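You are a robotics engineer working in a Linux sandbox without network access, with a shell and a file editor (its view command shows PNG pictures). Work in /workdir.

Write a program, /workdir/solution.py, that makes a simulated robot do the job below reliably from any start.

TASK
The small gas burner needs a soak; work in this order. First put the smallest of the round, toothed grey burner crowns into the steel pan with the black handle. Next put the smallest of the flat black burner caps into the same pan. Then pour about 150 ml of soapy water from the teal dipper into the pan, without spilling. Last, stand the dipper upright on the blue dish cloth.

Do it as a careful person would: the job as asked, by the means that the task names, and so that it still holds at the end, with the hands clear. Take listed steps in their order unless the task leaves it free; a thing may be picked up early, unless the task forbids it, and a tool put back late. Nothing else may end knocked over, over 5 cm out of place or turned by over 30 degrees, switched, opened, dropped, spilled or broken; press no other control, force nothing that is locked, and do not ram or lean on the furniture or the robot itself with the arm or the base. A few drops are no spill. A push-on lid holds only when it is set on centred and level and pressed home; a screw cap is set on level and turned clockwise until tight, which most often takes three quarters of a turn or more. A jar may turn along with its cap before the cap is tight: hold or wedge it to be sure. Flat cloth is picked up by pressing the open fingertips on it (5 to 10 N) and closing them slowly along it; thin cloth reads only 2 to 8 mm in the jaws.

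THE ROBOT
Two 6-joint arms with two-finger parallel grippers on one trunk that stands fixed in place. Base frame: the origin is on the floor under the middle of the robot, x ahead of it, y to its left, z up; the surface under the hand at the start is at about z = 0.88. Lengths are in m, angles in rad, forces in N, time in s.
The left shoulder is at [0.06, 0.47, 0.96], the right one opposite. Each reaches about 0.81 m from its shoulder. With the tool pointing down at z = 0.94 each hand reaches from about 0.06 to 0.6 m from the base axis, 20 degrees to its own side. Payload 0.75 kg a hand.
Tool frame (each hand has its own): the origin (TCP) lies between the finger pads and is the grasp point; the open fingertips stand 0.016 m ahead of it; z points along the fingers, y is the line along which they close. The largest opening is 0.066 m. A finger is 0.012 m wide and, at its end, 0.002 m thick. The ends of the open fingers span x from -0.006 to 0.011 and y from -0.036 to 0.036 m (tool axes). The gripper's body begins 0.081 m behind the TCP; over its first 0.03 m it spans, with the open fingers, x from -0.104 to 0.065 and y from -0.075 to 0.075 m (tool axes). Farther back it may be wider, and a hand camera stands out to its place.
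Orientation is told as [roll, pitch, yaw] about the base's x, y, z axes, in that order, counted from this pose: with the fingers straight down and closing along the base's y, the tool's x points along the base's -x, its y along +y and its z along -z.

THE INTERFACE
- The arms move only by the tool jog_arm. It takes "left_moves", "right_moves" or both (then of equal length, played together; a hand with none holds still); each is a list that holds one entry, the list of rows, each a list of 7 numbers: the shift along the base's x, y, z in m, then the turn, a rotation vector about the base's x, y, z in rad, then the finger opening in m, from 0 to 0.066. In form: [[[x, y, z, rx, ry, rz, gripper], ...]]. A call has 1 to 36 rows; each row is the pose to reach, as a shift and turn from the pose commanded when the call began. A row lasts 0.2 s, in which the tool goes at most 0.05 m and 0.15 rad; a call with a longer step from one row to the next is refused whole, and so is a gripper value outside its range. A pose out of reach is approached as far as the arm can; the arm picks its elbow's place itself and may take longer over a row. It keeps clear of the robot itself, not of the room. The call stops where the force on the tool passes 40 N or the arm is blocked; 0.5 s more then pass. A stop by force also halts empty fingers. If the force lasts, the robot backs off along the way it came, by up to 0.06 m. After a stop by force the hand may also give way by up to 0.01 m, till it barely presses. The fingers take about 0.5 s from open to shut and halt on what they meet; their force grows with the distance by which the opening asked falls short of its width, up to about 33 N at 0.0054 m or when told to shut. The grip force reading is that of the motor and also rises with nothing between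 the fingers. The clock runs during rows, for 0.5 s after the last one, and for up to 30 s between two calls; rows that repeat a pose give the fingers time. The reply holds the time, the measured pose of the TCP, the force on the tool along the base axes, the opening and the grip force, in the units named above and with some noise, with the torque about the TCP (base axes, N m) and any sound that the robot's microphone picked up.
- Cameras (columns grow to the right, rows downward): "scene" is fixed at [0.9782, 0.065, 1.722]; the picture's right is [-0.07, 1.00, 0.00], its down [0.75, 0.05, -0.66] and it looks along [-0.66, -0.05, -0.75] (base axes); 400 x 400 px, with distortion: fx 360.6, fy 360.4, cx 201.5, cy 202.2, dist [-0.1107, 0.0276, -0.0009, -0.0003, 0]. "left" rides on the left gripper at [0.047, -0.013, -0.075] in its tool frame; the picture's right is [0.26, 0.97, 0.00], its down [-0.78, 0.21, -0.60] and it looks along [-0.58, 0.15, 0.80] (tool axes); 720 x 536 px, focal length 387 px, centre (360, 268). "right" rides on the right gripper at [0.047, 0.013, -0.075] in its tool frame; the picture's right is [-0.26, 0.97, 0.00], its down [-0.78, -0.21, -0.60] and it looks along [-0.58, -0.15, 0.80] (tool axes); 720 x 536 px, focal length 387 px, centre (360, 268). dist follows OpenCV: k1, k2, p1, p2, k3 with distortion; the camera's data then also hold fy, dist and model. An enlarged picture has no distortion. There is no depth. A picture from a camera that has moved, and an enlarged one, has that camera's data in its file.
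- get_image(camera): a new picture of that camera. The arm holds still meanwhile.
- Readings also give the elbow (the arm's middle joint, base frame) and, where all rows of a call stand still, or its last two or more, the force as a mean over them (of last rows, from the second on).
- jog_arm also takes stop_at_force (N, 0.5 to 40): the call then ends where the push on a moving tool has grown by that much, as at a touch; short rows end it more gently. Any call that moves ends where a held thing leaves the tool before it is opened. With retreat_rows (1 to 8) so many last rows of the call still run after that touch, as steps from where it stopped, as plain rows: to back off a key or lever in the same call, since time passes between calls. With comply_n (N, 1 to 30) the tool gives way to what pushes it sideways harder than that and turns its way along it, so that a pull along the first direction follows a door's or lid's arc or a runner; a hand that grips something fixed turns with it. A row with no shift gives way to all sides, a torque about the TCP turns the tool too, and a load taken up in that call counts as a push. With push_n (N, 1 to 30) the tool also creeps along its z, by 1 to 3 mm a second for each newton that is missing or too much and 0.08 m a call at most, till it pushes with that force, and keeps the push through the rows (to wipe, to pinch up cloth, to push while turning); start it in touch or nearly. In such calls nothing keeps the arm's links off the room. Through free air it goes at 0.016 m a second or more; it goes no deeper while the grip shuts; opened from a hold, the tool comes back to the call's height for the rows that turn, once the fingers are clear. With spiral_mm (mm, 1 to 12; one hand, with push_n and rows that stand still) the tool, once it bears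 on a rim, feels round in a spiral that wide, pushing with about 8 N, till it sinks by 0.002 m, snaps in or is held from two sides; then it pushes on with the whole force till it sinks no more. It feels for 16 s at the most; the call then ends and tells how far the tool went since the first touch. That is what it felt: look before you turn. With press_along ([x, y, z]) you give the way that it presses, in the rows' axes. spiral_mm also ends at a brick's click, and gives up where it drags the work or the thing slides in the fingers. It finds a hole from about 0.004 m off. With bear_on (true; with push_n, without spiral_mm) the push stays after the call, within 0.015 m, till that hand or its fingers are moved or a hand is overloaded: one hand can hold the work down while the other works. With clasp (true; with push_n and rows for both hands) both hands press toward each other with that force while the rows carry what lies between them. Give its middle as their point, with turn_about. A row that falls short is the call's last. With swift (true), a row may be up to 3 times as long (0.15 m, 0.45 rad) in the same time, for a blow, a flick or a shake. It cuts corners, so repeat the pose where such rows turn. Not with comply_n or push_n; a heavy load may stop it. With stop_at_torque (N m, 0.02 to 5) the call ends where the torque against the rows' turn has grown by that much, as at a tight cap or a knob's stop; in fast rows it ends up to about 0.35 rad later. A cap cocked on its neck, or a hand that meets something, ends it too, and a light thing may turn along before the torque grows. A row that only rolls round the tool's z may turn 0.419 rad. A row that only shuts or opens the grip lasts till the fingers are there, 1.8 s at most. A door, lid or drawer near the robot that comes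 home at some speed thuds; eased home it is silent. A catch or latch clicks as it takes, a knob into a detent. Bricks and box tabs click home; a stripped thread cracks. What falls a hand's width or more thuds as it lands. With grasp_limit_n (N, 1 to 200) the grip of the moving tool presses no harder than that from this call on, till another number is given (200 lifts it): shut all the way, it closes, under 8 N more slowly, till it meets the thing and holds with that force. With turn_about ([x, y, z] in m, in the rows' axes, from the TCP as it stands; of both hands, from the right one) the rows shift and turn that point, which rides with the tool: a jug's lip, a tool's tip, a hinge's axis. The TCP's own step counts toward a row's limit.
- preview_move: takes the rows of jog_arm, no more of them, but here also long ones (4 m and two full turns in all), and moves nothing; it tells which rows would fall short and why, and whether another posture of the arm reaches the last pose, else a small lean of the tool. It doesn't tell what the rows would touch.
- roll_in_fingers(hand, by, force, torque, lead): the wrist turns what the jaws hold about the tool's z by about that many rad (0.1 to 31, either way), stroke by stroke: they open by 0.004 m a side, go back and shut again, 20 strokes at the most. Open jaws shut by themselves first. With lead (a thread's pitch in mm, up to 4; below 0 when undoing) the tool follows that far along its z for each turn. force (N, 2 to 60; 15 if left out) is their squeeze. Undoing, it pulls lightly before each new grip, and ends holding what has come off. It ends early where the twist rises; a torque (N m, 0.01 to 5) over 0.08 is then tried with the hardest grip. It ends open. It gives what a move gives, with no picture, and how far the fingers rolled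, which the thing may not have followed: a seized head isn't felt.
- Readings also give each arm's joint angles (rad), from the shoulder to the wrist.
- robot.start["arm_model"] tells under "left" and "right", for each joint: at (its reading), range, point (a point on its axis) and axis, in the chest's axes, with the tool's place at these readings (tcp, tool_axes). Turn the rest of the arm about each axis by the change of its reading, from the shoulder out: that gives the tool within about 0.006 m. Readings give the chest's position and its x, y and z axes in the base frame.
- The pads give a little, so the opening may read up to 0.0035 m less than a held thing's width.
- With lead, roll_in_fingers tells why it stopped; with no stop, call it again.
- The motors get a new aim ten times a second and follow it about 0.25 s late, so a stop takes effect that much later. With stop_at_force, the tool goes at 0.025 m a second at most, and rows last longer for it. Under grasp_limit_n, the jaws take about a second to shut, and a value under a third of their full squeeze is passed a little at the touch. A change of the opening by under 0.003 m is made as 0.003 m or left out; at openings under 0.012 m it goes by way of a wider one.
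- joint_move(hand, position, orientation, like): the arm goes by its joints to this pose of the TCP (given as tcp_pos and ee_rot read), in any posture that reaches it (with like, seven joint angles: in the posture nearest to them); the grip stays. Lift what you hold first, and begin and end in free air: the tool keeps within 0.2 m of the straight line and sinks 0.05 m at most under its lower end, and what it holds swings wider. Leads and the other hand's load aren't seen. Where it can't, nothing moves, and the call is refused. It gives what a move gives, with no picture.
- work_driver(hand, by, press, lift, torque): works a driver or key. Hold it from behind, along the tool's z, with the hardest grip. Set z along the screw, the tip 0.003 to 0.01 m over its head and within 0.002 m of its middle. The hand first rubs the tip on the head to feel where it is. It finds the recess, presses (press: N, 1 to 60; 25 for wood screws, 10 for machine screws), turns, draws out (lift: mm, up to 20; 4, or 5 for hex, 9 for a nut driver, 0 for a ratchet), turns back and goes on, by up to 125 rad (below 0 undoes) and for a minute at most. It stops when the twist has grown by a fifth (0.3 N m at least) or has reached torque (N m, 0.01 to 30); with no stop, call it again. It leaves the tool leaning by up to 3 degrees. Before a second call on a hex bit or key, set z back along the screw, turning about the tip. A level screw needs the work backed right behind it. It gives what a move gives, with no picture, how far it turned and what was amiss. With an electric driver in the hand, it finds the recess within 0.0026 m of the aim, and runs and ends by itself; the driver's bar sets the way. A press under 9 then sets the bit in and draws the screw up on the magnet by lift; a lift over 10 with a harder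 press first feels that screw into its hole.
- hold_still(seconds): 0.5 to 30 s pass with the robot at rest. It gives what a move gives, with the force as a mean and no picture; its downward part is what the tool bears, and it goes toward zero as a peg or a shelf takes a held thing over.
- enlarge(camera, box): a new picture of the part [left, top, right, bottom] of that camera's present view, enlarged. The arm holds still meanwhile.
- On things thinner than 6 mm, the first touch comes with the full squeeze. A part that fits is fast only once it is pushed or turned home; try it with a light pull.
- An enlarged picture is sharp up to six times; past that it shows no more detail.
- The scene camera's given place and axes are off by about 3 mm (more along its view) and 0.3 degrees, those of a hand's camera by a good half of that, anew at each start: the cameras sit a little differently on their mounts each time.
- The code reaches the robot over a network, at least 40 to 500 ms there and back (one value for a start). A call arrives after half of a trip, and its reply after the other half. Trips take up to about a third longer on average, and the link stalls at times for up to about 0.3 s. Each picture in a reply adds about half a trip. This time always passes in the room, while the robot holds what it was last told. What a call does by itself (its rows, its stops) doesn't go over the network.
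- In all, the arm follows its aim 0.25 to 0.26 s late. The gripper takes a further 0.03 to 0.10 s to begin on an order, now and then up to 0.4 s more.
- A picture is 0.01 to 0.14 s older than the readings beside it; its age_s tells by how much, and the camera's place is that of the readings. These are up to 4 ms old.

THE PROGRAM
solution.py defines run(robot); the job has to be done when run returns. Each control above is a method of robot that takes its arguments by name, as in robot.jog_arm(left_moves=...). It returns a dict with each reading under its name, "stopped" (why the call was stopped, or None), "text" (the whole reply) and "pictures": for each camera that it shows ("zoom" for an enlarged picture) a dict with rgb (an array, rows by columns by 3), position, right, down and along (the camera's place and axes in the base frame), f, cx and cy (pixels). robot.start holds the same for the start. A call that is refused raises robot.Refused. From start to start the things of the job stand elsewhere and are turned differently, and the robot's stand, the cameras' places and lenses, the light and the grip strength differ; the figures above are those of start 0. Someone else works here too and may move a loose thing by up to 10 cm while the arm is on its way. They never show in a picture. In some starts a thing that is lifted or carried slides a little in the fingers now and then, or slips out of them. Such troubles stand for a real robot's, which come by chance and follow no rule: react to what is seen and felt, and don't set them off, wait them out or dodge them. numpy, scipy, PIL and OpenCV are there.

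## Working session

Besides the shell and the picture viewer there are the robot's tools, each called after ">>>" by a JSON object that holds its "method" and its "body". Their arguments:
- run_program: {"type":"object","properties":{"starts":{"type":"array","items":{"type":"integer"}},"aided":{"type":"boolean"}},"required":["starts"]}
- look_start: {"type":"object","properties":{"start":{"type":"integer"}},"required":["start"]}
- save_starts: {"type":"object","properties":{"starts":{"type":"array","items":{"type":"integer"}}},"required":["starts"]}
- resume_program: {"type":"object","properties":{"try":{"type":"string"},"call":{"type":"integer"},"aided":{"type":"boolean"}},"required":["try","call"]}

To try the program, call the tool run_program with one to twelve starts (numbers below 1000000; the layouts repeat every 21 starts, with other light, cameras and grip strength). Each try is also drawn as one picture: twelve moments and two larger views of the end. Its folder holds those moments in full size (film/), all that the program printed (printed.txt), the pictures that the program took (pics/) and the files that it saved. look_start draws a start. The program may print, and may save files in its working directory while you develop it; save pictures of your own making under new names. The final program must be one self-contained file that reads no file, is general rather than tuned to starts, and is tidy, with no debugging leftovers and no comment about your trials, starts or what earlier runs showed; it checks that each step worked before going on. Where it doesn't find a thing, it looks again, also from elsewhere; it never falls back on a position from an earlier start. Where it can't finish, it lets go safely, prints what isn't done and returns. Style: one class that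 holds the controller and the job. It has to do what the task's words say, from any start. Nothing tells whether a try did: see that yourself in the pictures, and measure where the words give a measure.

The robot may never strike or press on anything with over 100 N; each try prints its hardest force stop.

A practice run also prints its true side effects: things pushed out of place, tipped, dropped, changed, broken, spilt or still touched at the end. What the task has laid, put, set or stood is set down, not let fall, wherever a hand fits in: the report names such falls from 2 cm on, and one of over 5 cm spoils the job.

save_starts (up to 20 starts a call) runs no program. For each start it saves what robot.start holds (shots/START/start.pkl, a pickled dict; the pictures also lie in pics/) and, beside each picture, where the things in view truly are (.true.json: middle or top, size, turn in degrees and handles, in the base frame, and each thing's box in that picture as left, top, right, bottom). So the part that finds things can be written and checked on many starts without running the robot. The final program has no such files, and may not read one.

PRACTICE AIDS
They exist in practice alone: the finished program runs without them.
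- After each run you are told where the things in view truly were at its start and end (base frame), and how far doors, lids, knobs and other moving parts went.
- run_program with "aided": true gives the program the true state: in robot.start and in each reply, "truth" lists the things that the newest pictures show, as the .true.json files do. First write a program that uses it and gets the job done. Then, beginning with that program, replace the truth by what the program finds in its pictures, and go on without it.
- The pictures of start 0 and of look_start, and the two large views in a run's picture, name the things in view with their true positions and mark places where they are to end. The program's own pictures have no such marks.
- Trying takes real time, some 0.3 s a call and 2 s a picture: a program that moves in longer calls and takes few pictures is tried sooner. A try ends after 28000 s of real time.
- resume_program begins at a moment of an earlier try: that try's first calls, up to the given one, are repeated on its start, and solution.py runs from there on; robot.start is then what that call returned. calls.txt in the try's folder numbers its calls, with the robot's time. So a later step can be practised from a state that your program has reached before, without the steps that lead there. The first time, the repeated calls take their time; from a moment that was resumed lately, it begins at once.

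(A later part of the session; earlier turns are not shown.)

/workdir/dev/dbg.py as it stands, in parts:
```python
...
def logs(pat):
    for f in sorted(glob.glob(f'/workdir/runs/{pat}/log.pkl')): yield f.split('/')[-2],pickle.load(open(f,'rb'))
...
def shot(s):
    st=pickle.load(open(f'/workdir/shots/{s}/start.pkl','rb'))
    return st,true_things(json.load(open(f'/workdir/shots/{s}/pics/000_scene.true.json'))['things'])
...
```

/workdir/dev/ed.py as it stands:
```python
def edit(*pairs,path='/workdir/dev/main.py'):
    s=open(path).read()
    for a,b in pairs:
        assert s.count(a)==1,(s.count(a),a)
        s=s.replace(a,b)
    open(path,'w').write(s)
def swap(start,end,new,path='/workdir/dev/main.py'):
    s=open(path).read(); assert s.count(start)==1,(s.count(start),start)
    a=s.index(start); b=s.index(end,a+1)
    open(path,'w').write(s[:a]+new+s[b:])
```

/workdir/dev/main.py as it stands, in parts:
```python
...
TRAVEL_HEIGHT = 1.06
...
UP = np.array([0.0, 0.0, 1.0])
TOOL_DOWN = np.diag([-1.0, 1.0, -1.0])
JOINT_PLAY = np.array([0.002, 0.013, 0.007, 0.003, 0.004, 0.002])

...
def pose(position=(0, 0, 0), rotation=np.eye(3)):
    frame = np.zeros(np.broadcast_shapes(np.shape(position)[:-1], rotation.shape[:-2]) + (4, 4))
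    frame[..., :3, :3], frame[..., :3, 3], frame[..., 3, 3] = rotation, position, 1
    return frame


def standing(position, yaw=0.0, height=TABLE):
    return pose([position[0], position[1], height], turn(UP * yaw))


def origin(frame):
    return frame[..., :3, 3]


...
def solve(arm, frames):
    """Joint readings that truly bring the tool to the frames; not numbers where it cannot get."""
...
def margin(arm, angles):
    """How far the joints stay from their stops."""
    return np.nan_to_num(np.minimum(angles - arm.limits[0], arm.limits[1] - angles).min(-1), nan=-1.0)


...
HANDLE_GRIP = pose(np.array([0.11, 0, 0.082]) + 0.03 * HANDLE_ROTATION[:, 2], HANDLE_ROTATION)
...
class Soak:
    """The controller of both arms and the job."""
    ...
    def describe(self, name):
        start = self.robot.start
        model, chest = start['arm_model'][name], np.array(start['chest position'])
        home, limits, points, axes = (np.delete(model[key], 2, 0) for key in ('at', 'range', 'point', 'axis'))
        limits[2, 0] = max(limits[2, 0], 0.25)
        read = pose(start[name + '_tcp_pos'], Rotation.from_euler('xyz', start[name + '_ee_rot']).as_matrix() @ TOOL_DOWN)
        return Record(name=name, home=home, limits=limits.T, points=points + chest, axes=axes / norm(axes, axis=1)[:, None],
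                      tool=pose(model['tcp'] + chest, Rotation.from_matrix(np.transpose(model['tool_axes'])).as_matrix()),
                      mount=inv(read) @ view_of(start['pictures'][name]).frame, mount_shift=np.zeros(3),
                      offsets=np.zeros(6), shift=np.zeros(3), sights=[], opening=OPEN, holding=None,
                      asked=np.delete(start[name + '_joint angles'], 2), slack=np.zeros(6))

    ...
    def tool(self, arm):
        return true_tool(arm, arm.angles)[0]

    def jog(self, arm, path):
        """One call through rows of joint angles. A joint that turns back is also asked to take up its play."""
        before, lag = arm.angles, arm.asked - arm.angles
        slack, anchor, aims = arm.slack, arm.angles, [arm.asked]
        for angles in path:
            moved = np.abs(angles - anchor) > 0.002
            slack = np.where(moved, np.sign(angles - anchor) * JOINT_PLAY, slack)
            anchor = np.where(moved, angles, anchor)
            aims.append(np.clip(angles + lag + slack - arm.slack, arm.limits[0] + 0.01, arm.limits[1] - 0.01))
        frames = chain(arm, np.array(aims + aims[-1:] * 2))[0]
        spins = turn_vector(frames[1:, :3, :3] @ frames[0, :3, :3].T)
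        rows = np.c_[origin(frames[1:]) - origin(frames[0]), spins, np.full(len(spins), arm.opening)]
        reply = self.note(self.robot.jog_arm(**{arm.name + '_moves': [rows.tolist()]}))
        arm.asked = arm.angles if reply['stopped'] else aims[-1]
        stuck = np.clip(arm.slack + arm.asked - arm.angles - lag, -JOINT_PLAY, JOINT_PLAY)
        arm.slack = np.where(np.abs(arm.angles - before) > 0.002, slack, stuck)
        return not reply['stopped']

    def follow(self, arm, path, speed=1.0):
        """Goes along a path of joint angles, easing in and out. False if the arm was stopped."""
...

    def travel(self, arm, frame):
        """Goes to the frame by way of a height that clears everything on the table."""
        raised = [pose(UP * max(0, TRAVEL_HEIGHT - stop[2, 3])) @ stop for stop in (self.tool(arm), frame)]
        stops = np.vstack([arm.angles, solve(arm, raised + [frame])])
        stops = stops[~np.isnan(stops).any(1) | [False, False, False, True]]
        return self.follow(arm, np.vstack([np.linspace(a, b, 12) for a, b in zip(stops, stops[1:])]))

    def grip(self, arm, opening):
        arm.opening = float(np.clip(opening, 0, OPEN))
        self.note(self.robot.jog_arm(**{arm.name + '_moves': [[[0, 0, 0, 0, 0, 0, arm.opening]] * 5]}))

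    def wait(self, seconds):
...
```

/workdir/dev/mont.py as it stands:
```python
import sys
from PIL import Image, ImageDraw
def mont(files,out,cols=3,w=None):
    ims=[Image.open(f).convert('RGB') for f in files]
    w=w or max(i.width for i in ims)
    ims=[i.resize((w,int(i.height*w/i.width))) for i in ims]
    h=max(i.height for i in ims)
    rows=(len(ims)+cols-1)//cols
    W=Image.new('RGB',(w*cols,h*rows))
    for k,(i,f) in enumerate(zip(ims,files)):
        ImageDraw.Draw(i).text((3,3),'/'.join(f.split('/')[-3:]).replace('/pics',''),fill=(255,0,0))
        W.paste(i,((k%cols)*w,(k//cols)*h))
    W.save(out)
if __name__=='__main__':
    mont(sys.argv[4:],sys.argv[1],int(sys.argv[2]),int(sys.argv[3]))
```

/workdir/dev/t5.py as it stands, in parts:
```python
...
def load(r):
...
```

```bash
cd /workdir && for r in 003_start0 004_start0 005_start4 006_start8 007_start0 007_start8; do echo $r $(ls runs/$r/pics/*zoom.png | wc -l) $(wc -l < runs/$r/calls.txt); done; sed -n '/^def run/,$p' runs/007_start8/solution.py; tail -40 runs/007_start8/printed.txt | cut -c1-220;  ls runs/007_start8/pics/*.png | xargs -n1 basename | tr '\n' ' '
```

```text
003_start0 4 39
004_start0 4 52
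005_start4 3 41
006_start8 7 167
007_start0 13 81
007_start8 13 82
def run(robot):
    b=B(robot)
    def geo():
        t=b.T['water dipper']; y=np.radians(t['yaw']); eh=np.array([np.cos(y),np.sin(y),0]); es=np.array([np.sin(y),-np.cos(y),0])
        H=np.array(t['handles'][0]); return y,eh,es,H-eh*.135
    h='left'
    def st(tag=''):
        b.call('get_image',camera='scene')
        t=b.T['water dipper']; o=b.last; print('  ',tag,len(b.log)-1,t['centre'],t['yaw'],t['tilt'],t['foot_top_z'],'|',o[h+'_tcp_pos'],o[h+'_ee_rot'],o[h+'_finger_gap'],o[h+'_grip_force'])
        return t
    t=b.T['milk pan']; py=np.radians(t['yaw']); P=np.array(t['handles'][0])-.16*np.array([np.cos(py),np.sin(py),0]); P[2]=.95
    b.fine('right',P+[.0,-.12,.13],rv([0,0,1.0])@rpy(0,-.1,0))
    b.call('get_image',camera='right')
    al,d,deep=.5,.11,.03
    y,eh,es,C=geo(); C0=C*[1,1,0]+[0,0,.88]
    b.zoom(C,35)
    R=rv([0,0,y-np.pi])@rpy(0,-al,0)
    G=C+eh*d; G[2]=.962; G=G+R[:,2]*deep
    b.go(h,G+[0,0,.12],R,grip=.066); b.call('get_image',camera=h)
    b.fine(h,G,R,step=.02); b.call('get_image',camera=h)
    b.jaws(h,0); st('shut'); b.zoom(C+eh*.1,50); b.call('get_image',camera=h)
    pg,Rg=b.pose(h); y,eh,es,C=geo(); C0=C*[1,1,0]+[0,0,.88]
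    RD=rv([0,0,y]); Gp=RD.T@(pg-C0); GR=RD.T@Rg
    for i in range(4):
        o=b.rel(h,[0,0,.012],[0,0,0],step=.004); t=st('lift'); b.call('get_image',camera=h)
        if t['tilt']>8 or o['stopped']: b.save(); return
    def move(c,RD,n):
        p0,Ra=b.pose(h); D0=Ra@GR.T; c0=p0-D0@Gp; w=lg(RD@D0.T)
        def fn(u):
            D=rv(w*u)@D0
            return c0+(c-c0)*u+D@Gp, D@GR
        return b.path(h,fn,n)
    o=move(C0+[0,0,.11],RD,12); st('up')
    if o['stopped']: b.save(); return
    az=np.radians(10); es=np.array([np.cos(az),np.sin(az),0]); Lip=np.array([0,-.087,.085])
    L=P-es*.02; L[2]=1.07
    RD=rv([0,0,az+np.pi/2])
    move(L-RD@Lip,RD,30); st('over'); move(L-RD@Lip,RD,5); st('over')
    for th in [8,12,15,18,21,24,27,30,0]:
        RD=rv([0,0,az+np.pi/2])@rv([np.radians(th),0,0])
        move(L-RD@Lip,RD,8); st(th); b.zoom(P+[0,0,.05],45); b.call('get_image',camera='right')
    b.call('get_image',camera=h)
    c=np.array(b.T['dish cloth']['centre']); RD=rv([0,0,np.radians(150)])
    move(c+[0,0,.1],RD,30); st('cloth'); b.zoom(P,33); b.call('get_image',camera='right')
    move(c+[0,0,.02],RD,12); st('cloth')
    move(c+[0,0,-.005],RD,12); st('cloth')
    b.jaws(h,.066); p,R=b.pose(h); b.go(h,p+[-.03,0,.09],R); st('off'); b.zoom(c+[0,0,.06],35)
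    b.save()
   shut 13 [0.387, 0.245, 0.925] 113.0 0 [0.88, 0.971] | [0.3674, 0.2699, 0.9336] [0.002, -0.499, -1.231] 0.0183 33.1
   lift 17 [0.385, 0.247, 0.926] 113.0 0 [0.88, 0.972] | [0.3654, 0.2715, 0.9341] [-0.019, -0.482, -1.211] 0.0183 32.6
   lift 20 [0.384, 0.249, 0.93] 113.0 3 [0.878, 0.982] | [0.3649, 0.2723, 0.9394] [-0.037, -0.464, -1.204] 0.0183 33.0
   lift 23 [0.383, 0.249, 0.939] 113.0 3 [0.885, 0.993] | [0.3648, 0.2727, 0.9486] [-0.042, -0.456, -1.201] 0.0183 32.7
   lift 26 [0.385, 0.248, 0.95] 113.0 3 [0.897, 1.004] | [0.3661, 0.2722, 0.9603] [-0.044, -0.456, -1.199] 0.0183 32.7
   up 29 [0.391, 0.247, 1.032] 112.0 3 [0.979, 1.086] | [0.3723, 0.2703, 1.0438] [0.004, -0.492, -1.229] 0.0186 33.4
   over 31 [0.327, -0.007, 1.035] 99.0 3 [0.983, 1.088] | [0.3136, 0.0181, 1.0445] [0.031, -0.51, -1.468] 0.0186 33.3
   over 33 [0.327, -0.011, 1.03] 99.0 3 [0.977, 1.082] | [0.3138, 0.0138, 1.0394] [0.012, -0.501, -1.468] 0.0186 33.2
   8 35 [0.323, -0.012, 1.04] 99.0 7 [0.981, 1.099] | [0.311, 0.0138, 1.0501] [-0.159, -0.501, -1.374] 0.0186 33.4
   12 39 [0.322, -0.011, 1.048] 99.0 11 [0.984, 1.113] | [0.3117, 0.0142, 1.0582] [-0.236, -0.496, -1.335] 0.0186 32.8
   15 43 [0.32, -0.012, 1.053] 99.0 14 [0.986, 1.12] | [0.31, 0.0143, 1.0625] [-0.295, -0.496, -1.313] 0.0186 33.3
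   18 47 [0.319, -0.01, 1.059] 98.0 17 [0.988, 1.129] | [0.31, 0.0158, 1.0687] [-0.355, -0.489, -1.285] 0.0186 33.0
   21 51 [0.319, -0.012, 1.064] 98.0 20 [0.99, 1.137] | [0.3108, 0.0139, 1.0731] [-0.415, -0.485, -1.253] 0.0186 33.1
   24 55 [0.316, -0.012, 1.066] 97.0 22 [0.988, 1.144] | [0.3098, 0.0137, 1.0774] [-0.473, -0.48, -1.234] 0.0191 33.1
   27 59 [0.317, -0.011, 1.072] 98.0 25 [0.99, 1.153] | [0.3106, 0.0146, 1.0836] [-0.528, -0.468, -1.198] 0.0191 33.0
   30 63 [0.317, -0.012, 1.076] 97.0 28 [0.993, 1.159] | [0.3119, 0.0141, 1.0878] [-0.59, -0.458, -1.174] 0.0191 33.5
   0 67 [0.328, -0.01, 1.008] 97.0 6 [0.949, 1.068] | [0.3162, 0.0138, 1.0218] [-0.03, -0.464, -1.477] 0.0191 33.3
   cloth 72 [0.567, 0.153, 1.036] 149.0 5 [0.978, 1.094] | [0.538, 0.1581, 1.0504] [0.043, -0.52, -0.614] 0.0191 32.5
   cloth 76 [0.571, 0.155, 0.946] 150.0 4 [0.888, 1.003] | [0.5427, 0.1599, 0.9604] [0.005, -0.509, -0.579] 0.0191 33.7
   cloth 78 [0.575, 0.152, 0.926] 150.0 0 [0.88, 0.973] | [0.5453, 0.1584, 0.9391] [-0.007, -0.527, -0.571] 0.0191 33.2
   off 81 [0.575, 0.152, 0.926] 150.0 0 [0.881, 0.972] | [0.5171, 0.1584, 1.0037] [-0.003, -0.484, -0.58] 0.0661 0.0
000_left.png 000_right.png 000_scene.png 004_right.png 005_zoom.png 008_left.png 013_left.png 015_scene.png 016_zoom.png 017_left.png 019_scene.png 020_left.png 022_scene.png 023_left.png 025_scene.png 026_left.png 028_scene.png 029_left.png 031_scene.png 034_scene.png 036_scene.png 038_scene.png 039_zoom.png 040_right.png 042_scene.png 043_zoom.png 044_right.png 046_scene.png 047_zoom.png 048_right.png 050_scene.png 051_zoom.png 052_right.png 054_scene.png 055_zoom.png 056_right.png 058_scene.png 059_zoom.png 060_right.png 062_scene.png 063_zoom.png 064_right.png 066_scene.png 067_zoom.png 068_right.png 070_scene.png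 071_zoom.png 072_right.png 073_left.png 076_scene.png 077_zoom.png 078_right.png 080_scene.png 082_scene.png 085_scene.png 086_zoom.png 
```

```bash
cd /workdir/runs/007_start8/pics && python3 ../../../dev/mont.py /tmp/m.png 4 380 005_zoom.png 016_zoom.png 039_zoom.png 051_zoom.png 055_zoom.png 059_zoom.png 063_zoom.png 067_zoom.png 071_zoom.png 077_zoom.png 086_zoom.png 078_right.png; python3 -c "
from PIL import Image; print(Image.open('005_zoom.png').size)"; cat 005_zoom.json
```

```text
(400, 400)
{"position": [0.8329, 0.6107, 1.6935], "right": [-0.7661, 0.6427, 0.0], "down": [0.4271, 0.5091, -0.7473], "along": [-0.4803, -0.5725, -0.6645], "f": 2260.0, "cx": 71.7, "cy": -140.3, "age_s": 0.083}
```

View /tmp/m.png

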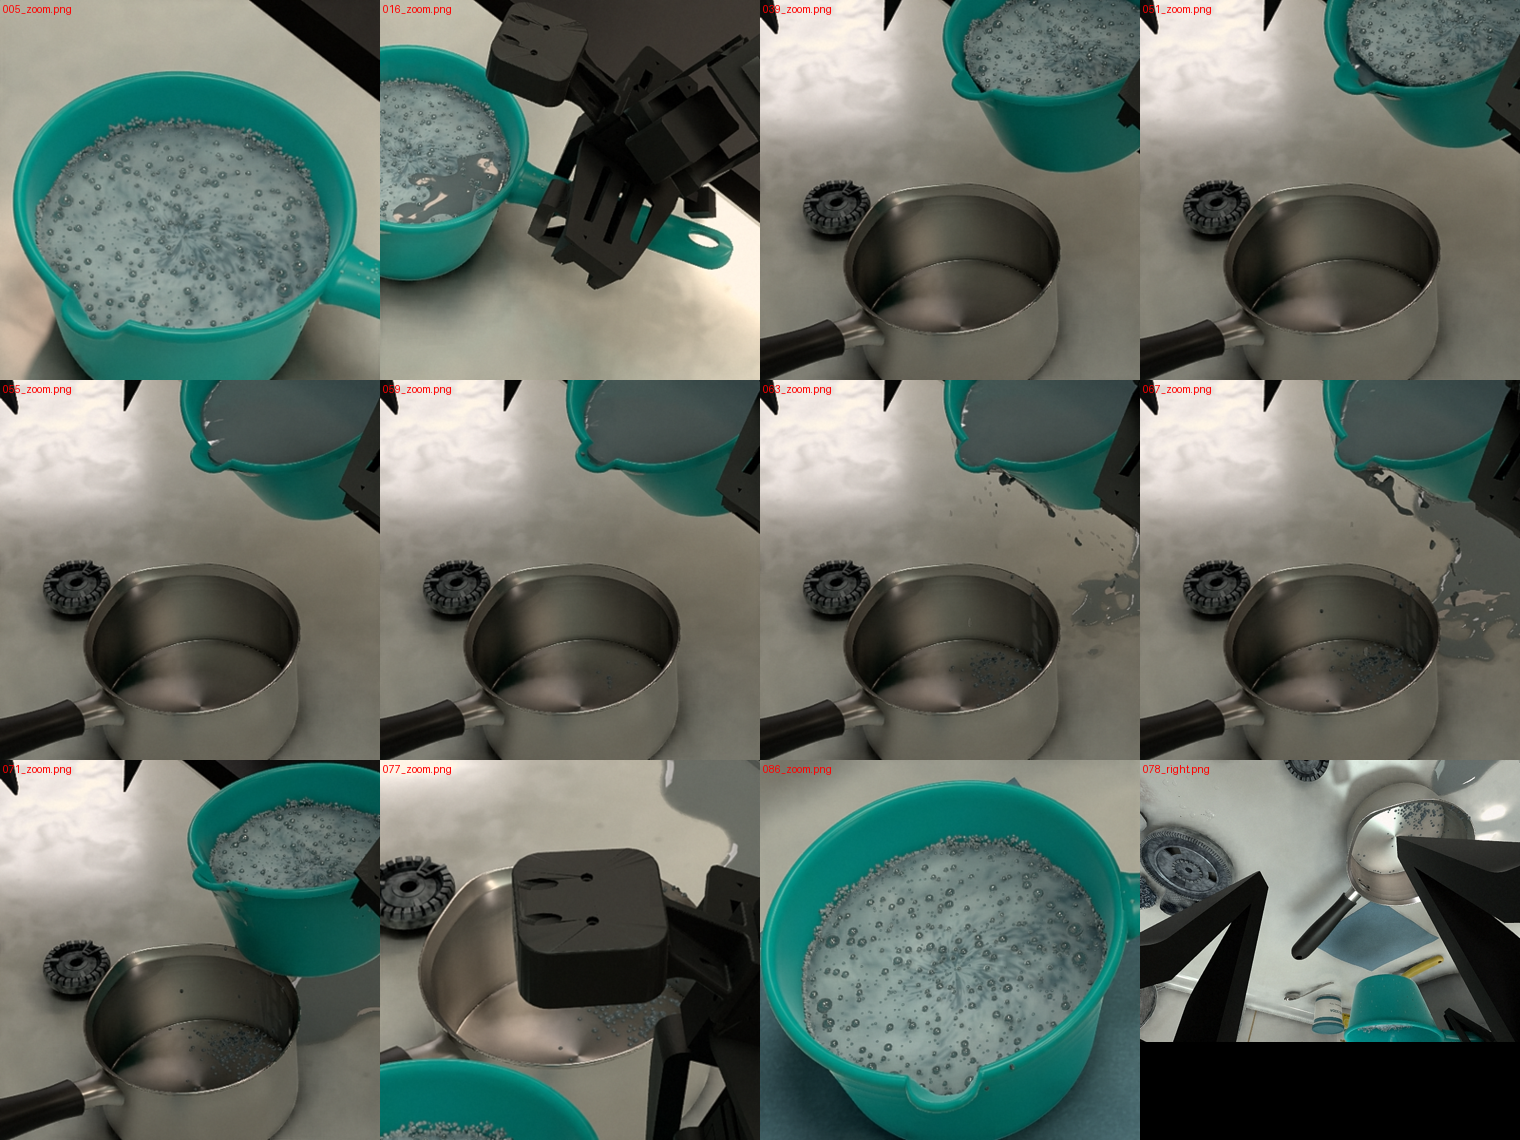

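```bash
cd /workdir && cat > dev/fix1.py <<'EOF'
from ed import *
edit(("        limits[2, 0] = max(limits[2, 0], 0.25)\n","        limits = limits + [STOP_ROOM, -STOP_ROOM]\n        limits[2, 0] = max(limits[2, 0], STRAIGHTEST_ELBOW)\n"),
("JOINT_PLAY = np","STOP_ROOM = 0.09\nSTRAIGHTEST_ELBOW = 0.36\nJOINT_PLAY = np"),
("""        arm.asked = arm.angles if reply['stopped'] else aims[-1]
""","""        stopped = reply['stopped'] or 'out of reach' in reply['text']
        arm.asked = arm.angles if stopped else aims[-1]
"""),
("        return not reply['stopped']\n","        return not stopped\n"),
)
swap("    def travel(self","    def grip(self",'''    def travel(self, arm, frame):
        """Goes to the frame by way of a height that clears everything on the table."""
        stops = [arm.angles]
        for end in (self.tool(arm), frame):
            lifts = np.linspace(max(0, TRAVEL_HEIGHT - end[2, 3]), 0, 8)
            angles = solve(arm, pose(lifts[:, None] * UP) @ end)
            stops += list(angles[margin(arm, angles) > 0.05][:1])
        stops.append(solve(arm, frame)[0])
        return self.follow(arm, np.vstack([np.linspace(a, b, 12) for a, b in zip(stops, stops[1:])]))

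''')
EOF
cd dev && python3 fix1.py && cat > off.py <<'EOF'
from dbg import *
import main as M
from main import *
class Fake:
    def __init__(s,st): s.start=st
def soak(k):
    st,T=shot(k); s=Soak(Fake(st))
    for n in ('pan','dipper'): s.places[n]=standing(*T[n])
    return s,T
EOF
cat > t6.py <<'EOF'
from off import *
for k in range(21):
    s,T=soak(k); a=s.left; D=s.places['dipper']; G=D@HANDLE_GRIP
    m=lambda F: margin(a,solve(a,F))[0]
    row=[m(G),m(pose(UP*.03)@G),m(pose(UP*.06)@G),m(pose(UP*.115)@G),m(G@pose(-UP*.05)),m(G@pose(-UP*.1))]
    print(k,'cam',origin(s.scene.frame).round(2),'D',T['dipper'][0][:2].round(2),int(np.degrees(T['dipper'][1])),'P',T['pan'][0][:2].round(2),int(np.degrees(T['pan'][1])),'C',T['cloth'][0][:2].round(2),np.round(row,2),solve(a,G)[0].round(2))
for n,L in logs('01*'): print(n,np.round(L[0][2]['pictures']['scene']['position'],2))
EOF
python3 t6.py; python3 - <<'EOF'
import json
for s in (0,13):
  print(s)
  for t in json.load(open(f'/workdir/shots/{s}/pics/000_scene.true.json'))['things']: print('  ',t['name'],t.get('centre'),t.get('size'),t.get('foot_top_z'))
EOF
```

```text
0 cam [0.98 0.06 1.72] D [0.38 0.2 ] 96 P [0.42 0.  ] -171 C [0.63 0.11] [0.9  0.95 0.99 0.83 0.96 0.84] [ 0.26 -0.02  2.12  0.59  0.94 -1.53]
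1 cam [ 0.87 -0.45  1.58] D [0.35 0.28] -104 P [ 0.44 -0.06] 0 C [0.63 0.11] [0.54 0.46 0.38 0.21 0.38 0.21] [ 0.99  0.38  1.55 -0.36  1.57  2.38]
2 cam [ 0.75 -0.45  1.66] D [0.32 0.2 ] 97 P [ 0.44 -0.06] 0 C [0.63 0.11] [0.7  0.77 0.84 0.86 0.77 0.86] [ 0.34 -0.2   2.31  0.59  0.88 -1.46]
3 cam [ 0.85 -0.22  1.71] D [0.34 0.25] -99 P [ 0.44 -0.06] 0 C [0.63 0.11] [0.43 0.35 0.27 0.1  0.26 0.06] [ 1.03  0.49  1.36 -0.31  1.67  2.47]
4 cam [ 0.87 -0.56  1.53] D [0.43 0.16] -177 P [ 0.43 -0.03] -170 C [0.63 0.11] [0.99 1.03 1.   0.84 1.03 0.88] [ 1.07  0.14  1.91 -0.56  0.94  1.42]
5 cam [0.87 0.6  1.57] D [0.3  0.21] 77 P [ 0.44 -0.06] 0 C [0.63 0.11] [0.81 0.87 0.83 0.67 0.84 0.67] [ 0.26 -0.1   2.2   0.57  1.09 -1.82]
6 cam [ 0.83 -0.2   1.79] D [0.28 0.32] -11 P [0.44 0.04] 0 C [0.63 0.21] [0.05 0.06 0.07 0.05 0.06 0.02] [ 0.43  0.4   1.52  0.12  1.71 -2.91]
7 cam [0.72 0.57 1.82] D [0.36 0.34] 92 P [ 0.44 -0.01] 0 C [0.63 0.16] [0.85 0.83 0.74 0.57 0.75 0.58] [-0.21 -0.07  2.17  0.53  1.19 -1.99]
8 cam [0.83 0.61 1.69] D [0.4  0.18] 110 P [ 0.44 -0.06] 0 C [0.63 0.11] [0.84 0.9  0.97 0.99 0.88 0.94] [ 0.38 -0.07  2.18  0.54  0.76 -1.18]
9 cam [ 0.94 -0.39  1.52] D [0.42 0.16] 173 P [ 0.44 -0.06] 0 C [0.63 0.11] [0.97 1.03 1.1  0.95 1.01 0.98] [ 1.05  0.04  2.04 -0.55  0.82  1.26]
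10 cam [ 0.81 -0.37  1.72] D [0.4  0.12] 180 P [ 0.44 -0.06] 0 C [0.63 0.11] [0.96 1.   0.97 0.81 0.99 0.84] [ 1.17  0.18  1.86 -0.56  0.98  1.46]
11 cam [0.9  0.66 1.59] D [0.38 0.28] -123 P [ 0.44 -0.06] 0 C [0.63 0.11] [0.7  0.62 0.54 0.38 0.55 0.39] [ 1.02  0.28  1.7  -0.45  1.41  2.15]
12 cam [0.96 0.86 1.91] D [0.4  0.13] 110 P [ 0.42 -0.09] -151 C [0.63 0.06] [0.92 0.98 1.04 1.04 0.94 0.99] [ 0.53 -0.01  2.1   0.49  0.71 -1.01]
13 cam [0.97 0.5  1.64] D [0.29 0.18] 22 P [ 0.44 -0.06] 0 C [0.63 0.11] [0.54 0.46 0.37 0.21 0.37 0.19] [ 0.49  0.42  1.48  0.38  1.57 -2.33]
14 cam [ 0.93 -0.43  1.54] D [0.33 0.27] 77 P [ 0.44 -0.06] 0 C [0.63 0.11] [0.89 0.82 0.73 0.57 0.75 0.58] [ 0.05 -0.03  2.13  0.53  1.2  -1.99]
15 cam [0.76 0.42 1.75] D [0.43 0.25] 174 P [0.44 0.04] 0 C [0.63 0.21] [0.73 0.8  0.87 1.02 0.77 0.84] [ 0.84 -0.17  2.28 -0.52  0.71  1.08]
16 cam [ 0.96 -0.16  1.69] D [0.33 0.29] 74 P [ 0.43 -0.  ] 170 C [0.63 0.16] [0.86 0.77 0.67 0.51 0.69 0.53] [-0.02  0.    2.09  0.5   1.25 -2.08]
17 cam [0.76 0.55 1.76] D [0.35 0.27] -68 P [ 0.44 -0.06] 0 C [0.63 0.11] [ 0.2   0.17  0.07 -0.13  0.03 -1.  ] [ 0.82  0.64  1.11 -0.18  1.86  2.76]
18 cam [0.96 0.35 1.68] D [0.29 0.26] 54 P [ 0.44 -0.01] 0 C [0.63 0.16] [0.76 0.68 0.59 0.43 0.61 0.45] [ 0.16  0.09  1.98  0.45  1.34 -2.2 ]
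19 cam [ 0.92 -0.07  1.72] D [0.36 0.3 ] -105 P [ 0.44 -0.01] 0 C [0.63 0.16] [0.59 0.51 0.42 0.26 0.43 0.26] [ 0.94  0.34  1.62 -0.38  1.52  2.34]
20 cam [0.83 0.72 1.54] D [0.44 0.23] -93 P [ 0.41 -0.08] 3 C [0.63 0.11] [ 0.19  0.09 -0.05 -1.   -1.   -1.  ] [ 0.87  0.85  0.73 -0.36  1.92  2.32]
010_start21 [0.92 0.22 1.75]
010_start22 [ 0.92 -0.16  1.71]
010_start23 [0.92 0.04 1.74]
010_start24 [0.74 0.44 1.7 ]
010_start25 [0.74 0.65 1.69]
010_start26 [ 0.92 -0.41  1.62]
010_start27 [0.77 0.53 1.71]
010_start28 [ 0.76 -0.26  1.82]
010_start29 [ 0.65 -0.56  1.7 ]
010_start30 [ 0.92 -0.33  1.57]
010_start31 [0.84 0.38 1.62]
010_start32 [0.7  0.52 1.77]
011_start42 [0.65 0.65 1.66]
011_start43 [0.76 0.61 1.6 ]
0
   small burner crown [0.314, -0.317, 0.89] [0.047, 0.047, 0.02] [0.88, 0.9]
   milk pan [0.342, -0.009, 0.929] [0.288, 0.145, 0.098] [0.88, 0.978]
   small burner cap [0.344, -0.175, 0.882] [0.054, 0.054, 0.005] [0.88, 0.885]
   water dipper [0.38, 0.265, 0.925] [0.282, 0.162, 0.091] [0.88, 0.971]
   dish cloth [0.628, 0.113, 0.881] None None
13
   small burner crown [0.356, -0.269, 0.89] [0.047, 0.047, 0.02] [0.88, 0.9]
   milk pan [0.515, -0.063, 0.929] [0.288, 0.145, 0.098] [0.88, 0.978]
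   small burner cap [0.464, -0.287, 0.882] [0.054, 0.054, 0.005] [0.88, 0.885]
   water dipper [0.351, 0.2, 0.925] [0.282, 0.162, 0.091] [0.88, 0.971]
   dish cloth [0.628, 0.113, 0.881] None None
   washing up bowl [0.685, 0.505, 0.955] [0.36, 0.32, 0.15] [0.88, 1.03]
```

```bash
cd /workdir/runs/007_start8/pics && python3 ../../../dev/mont.py /tmp/m.png 3 500 008_left.png 013_left.png 017_left.png 029_left.png 073_left.png 046_scene.png
```

```text
(no output)
```

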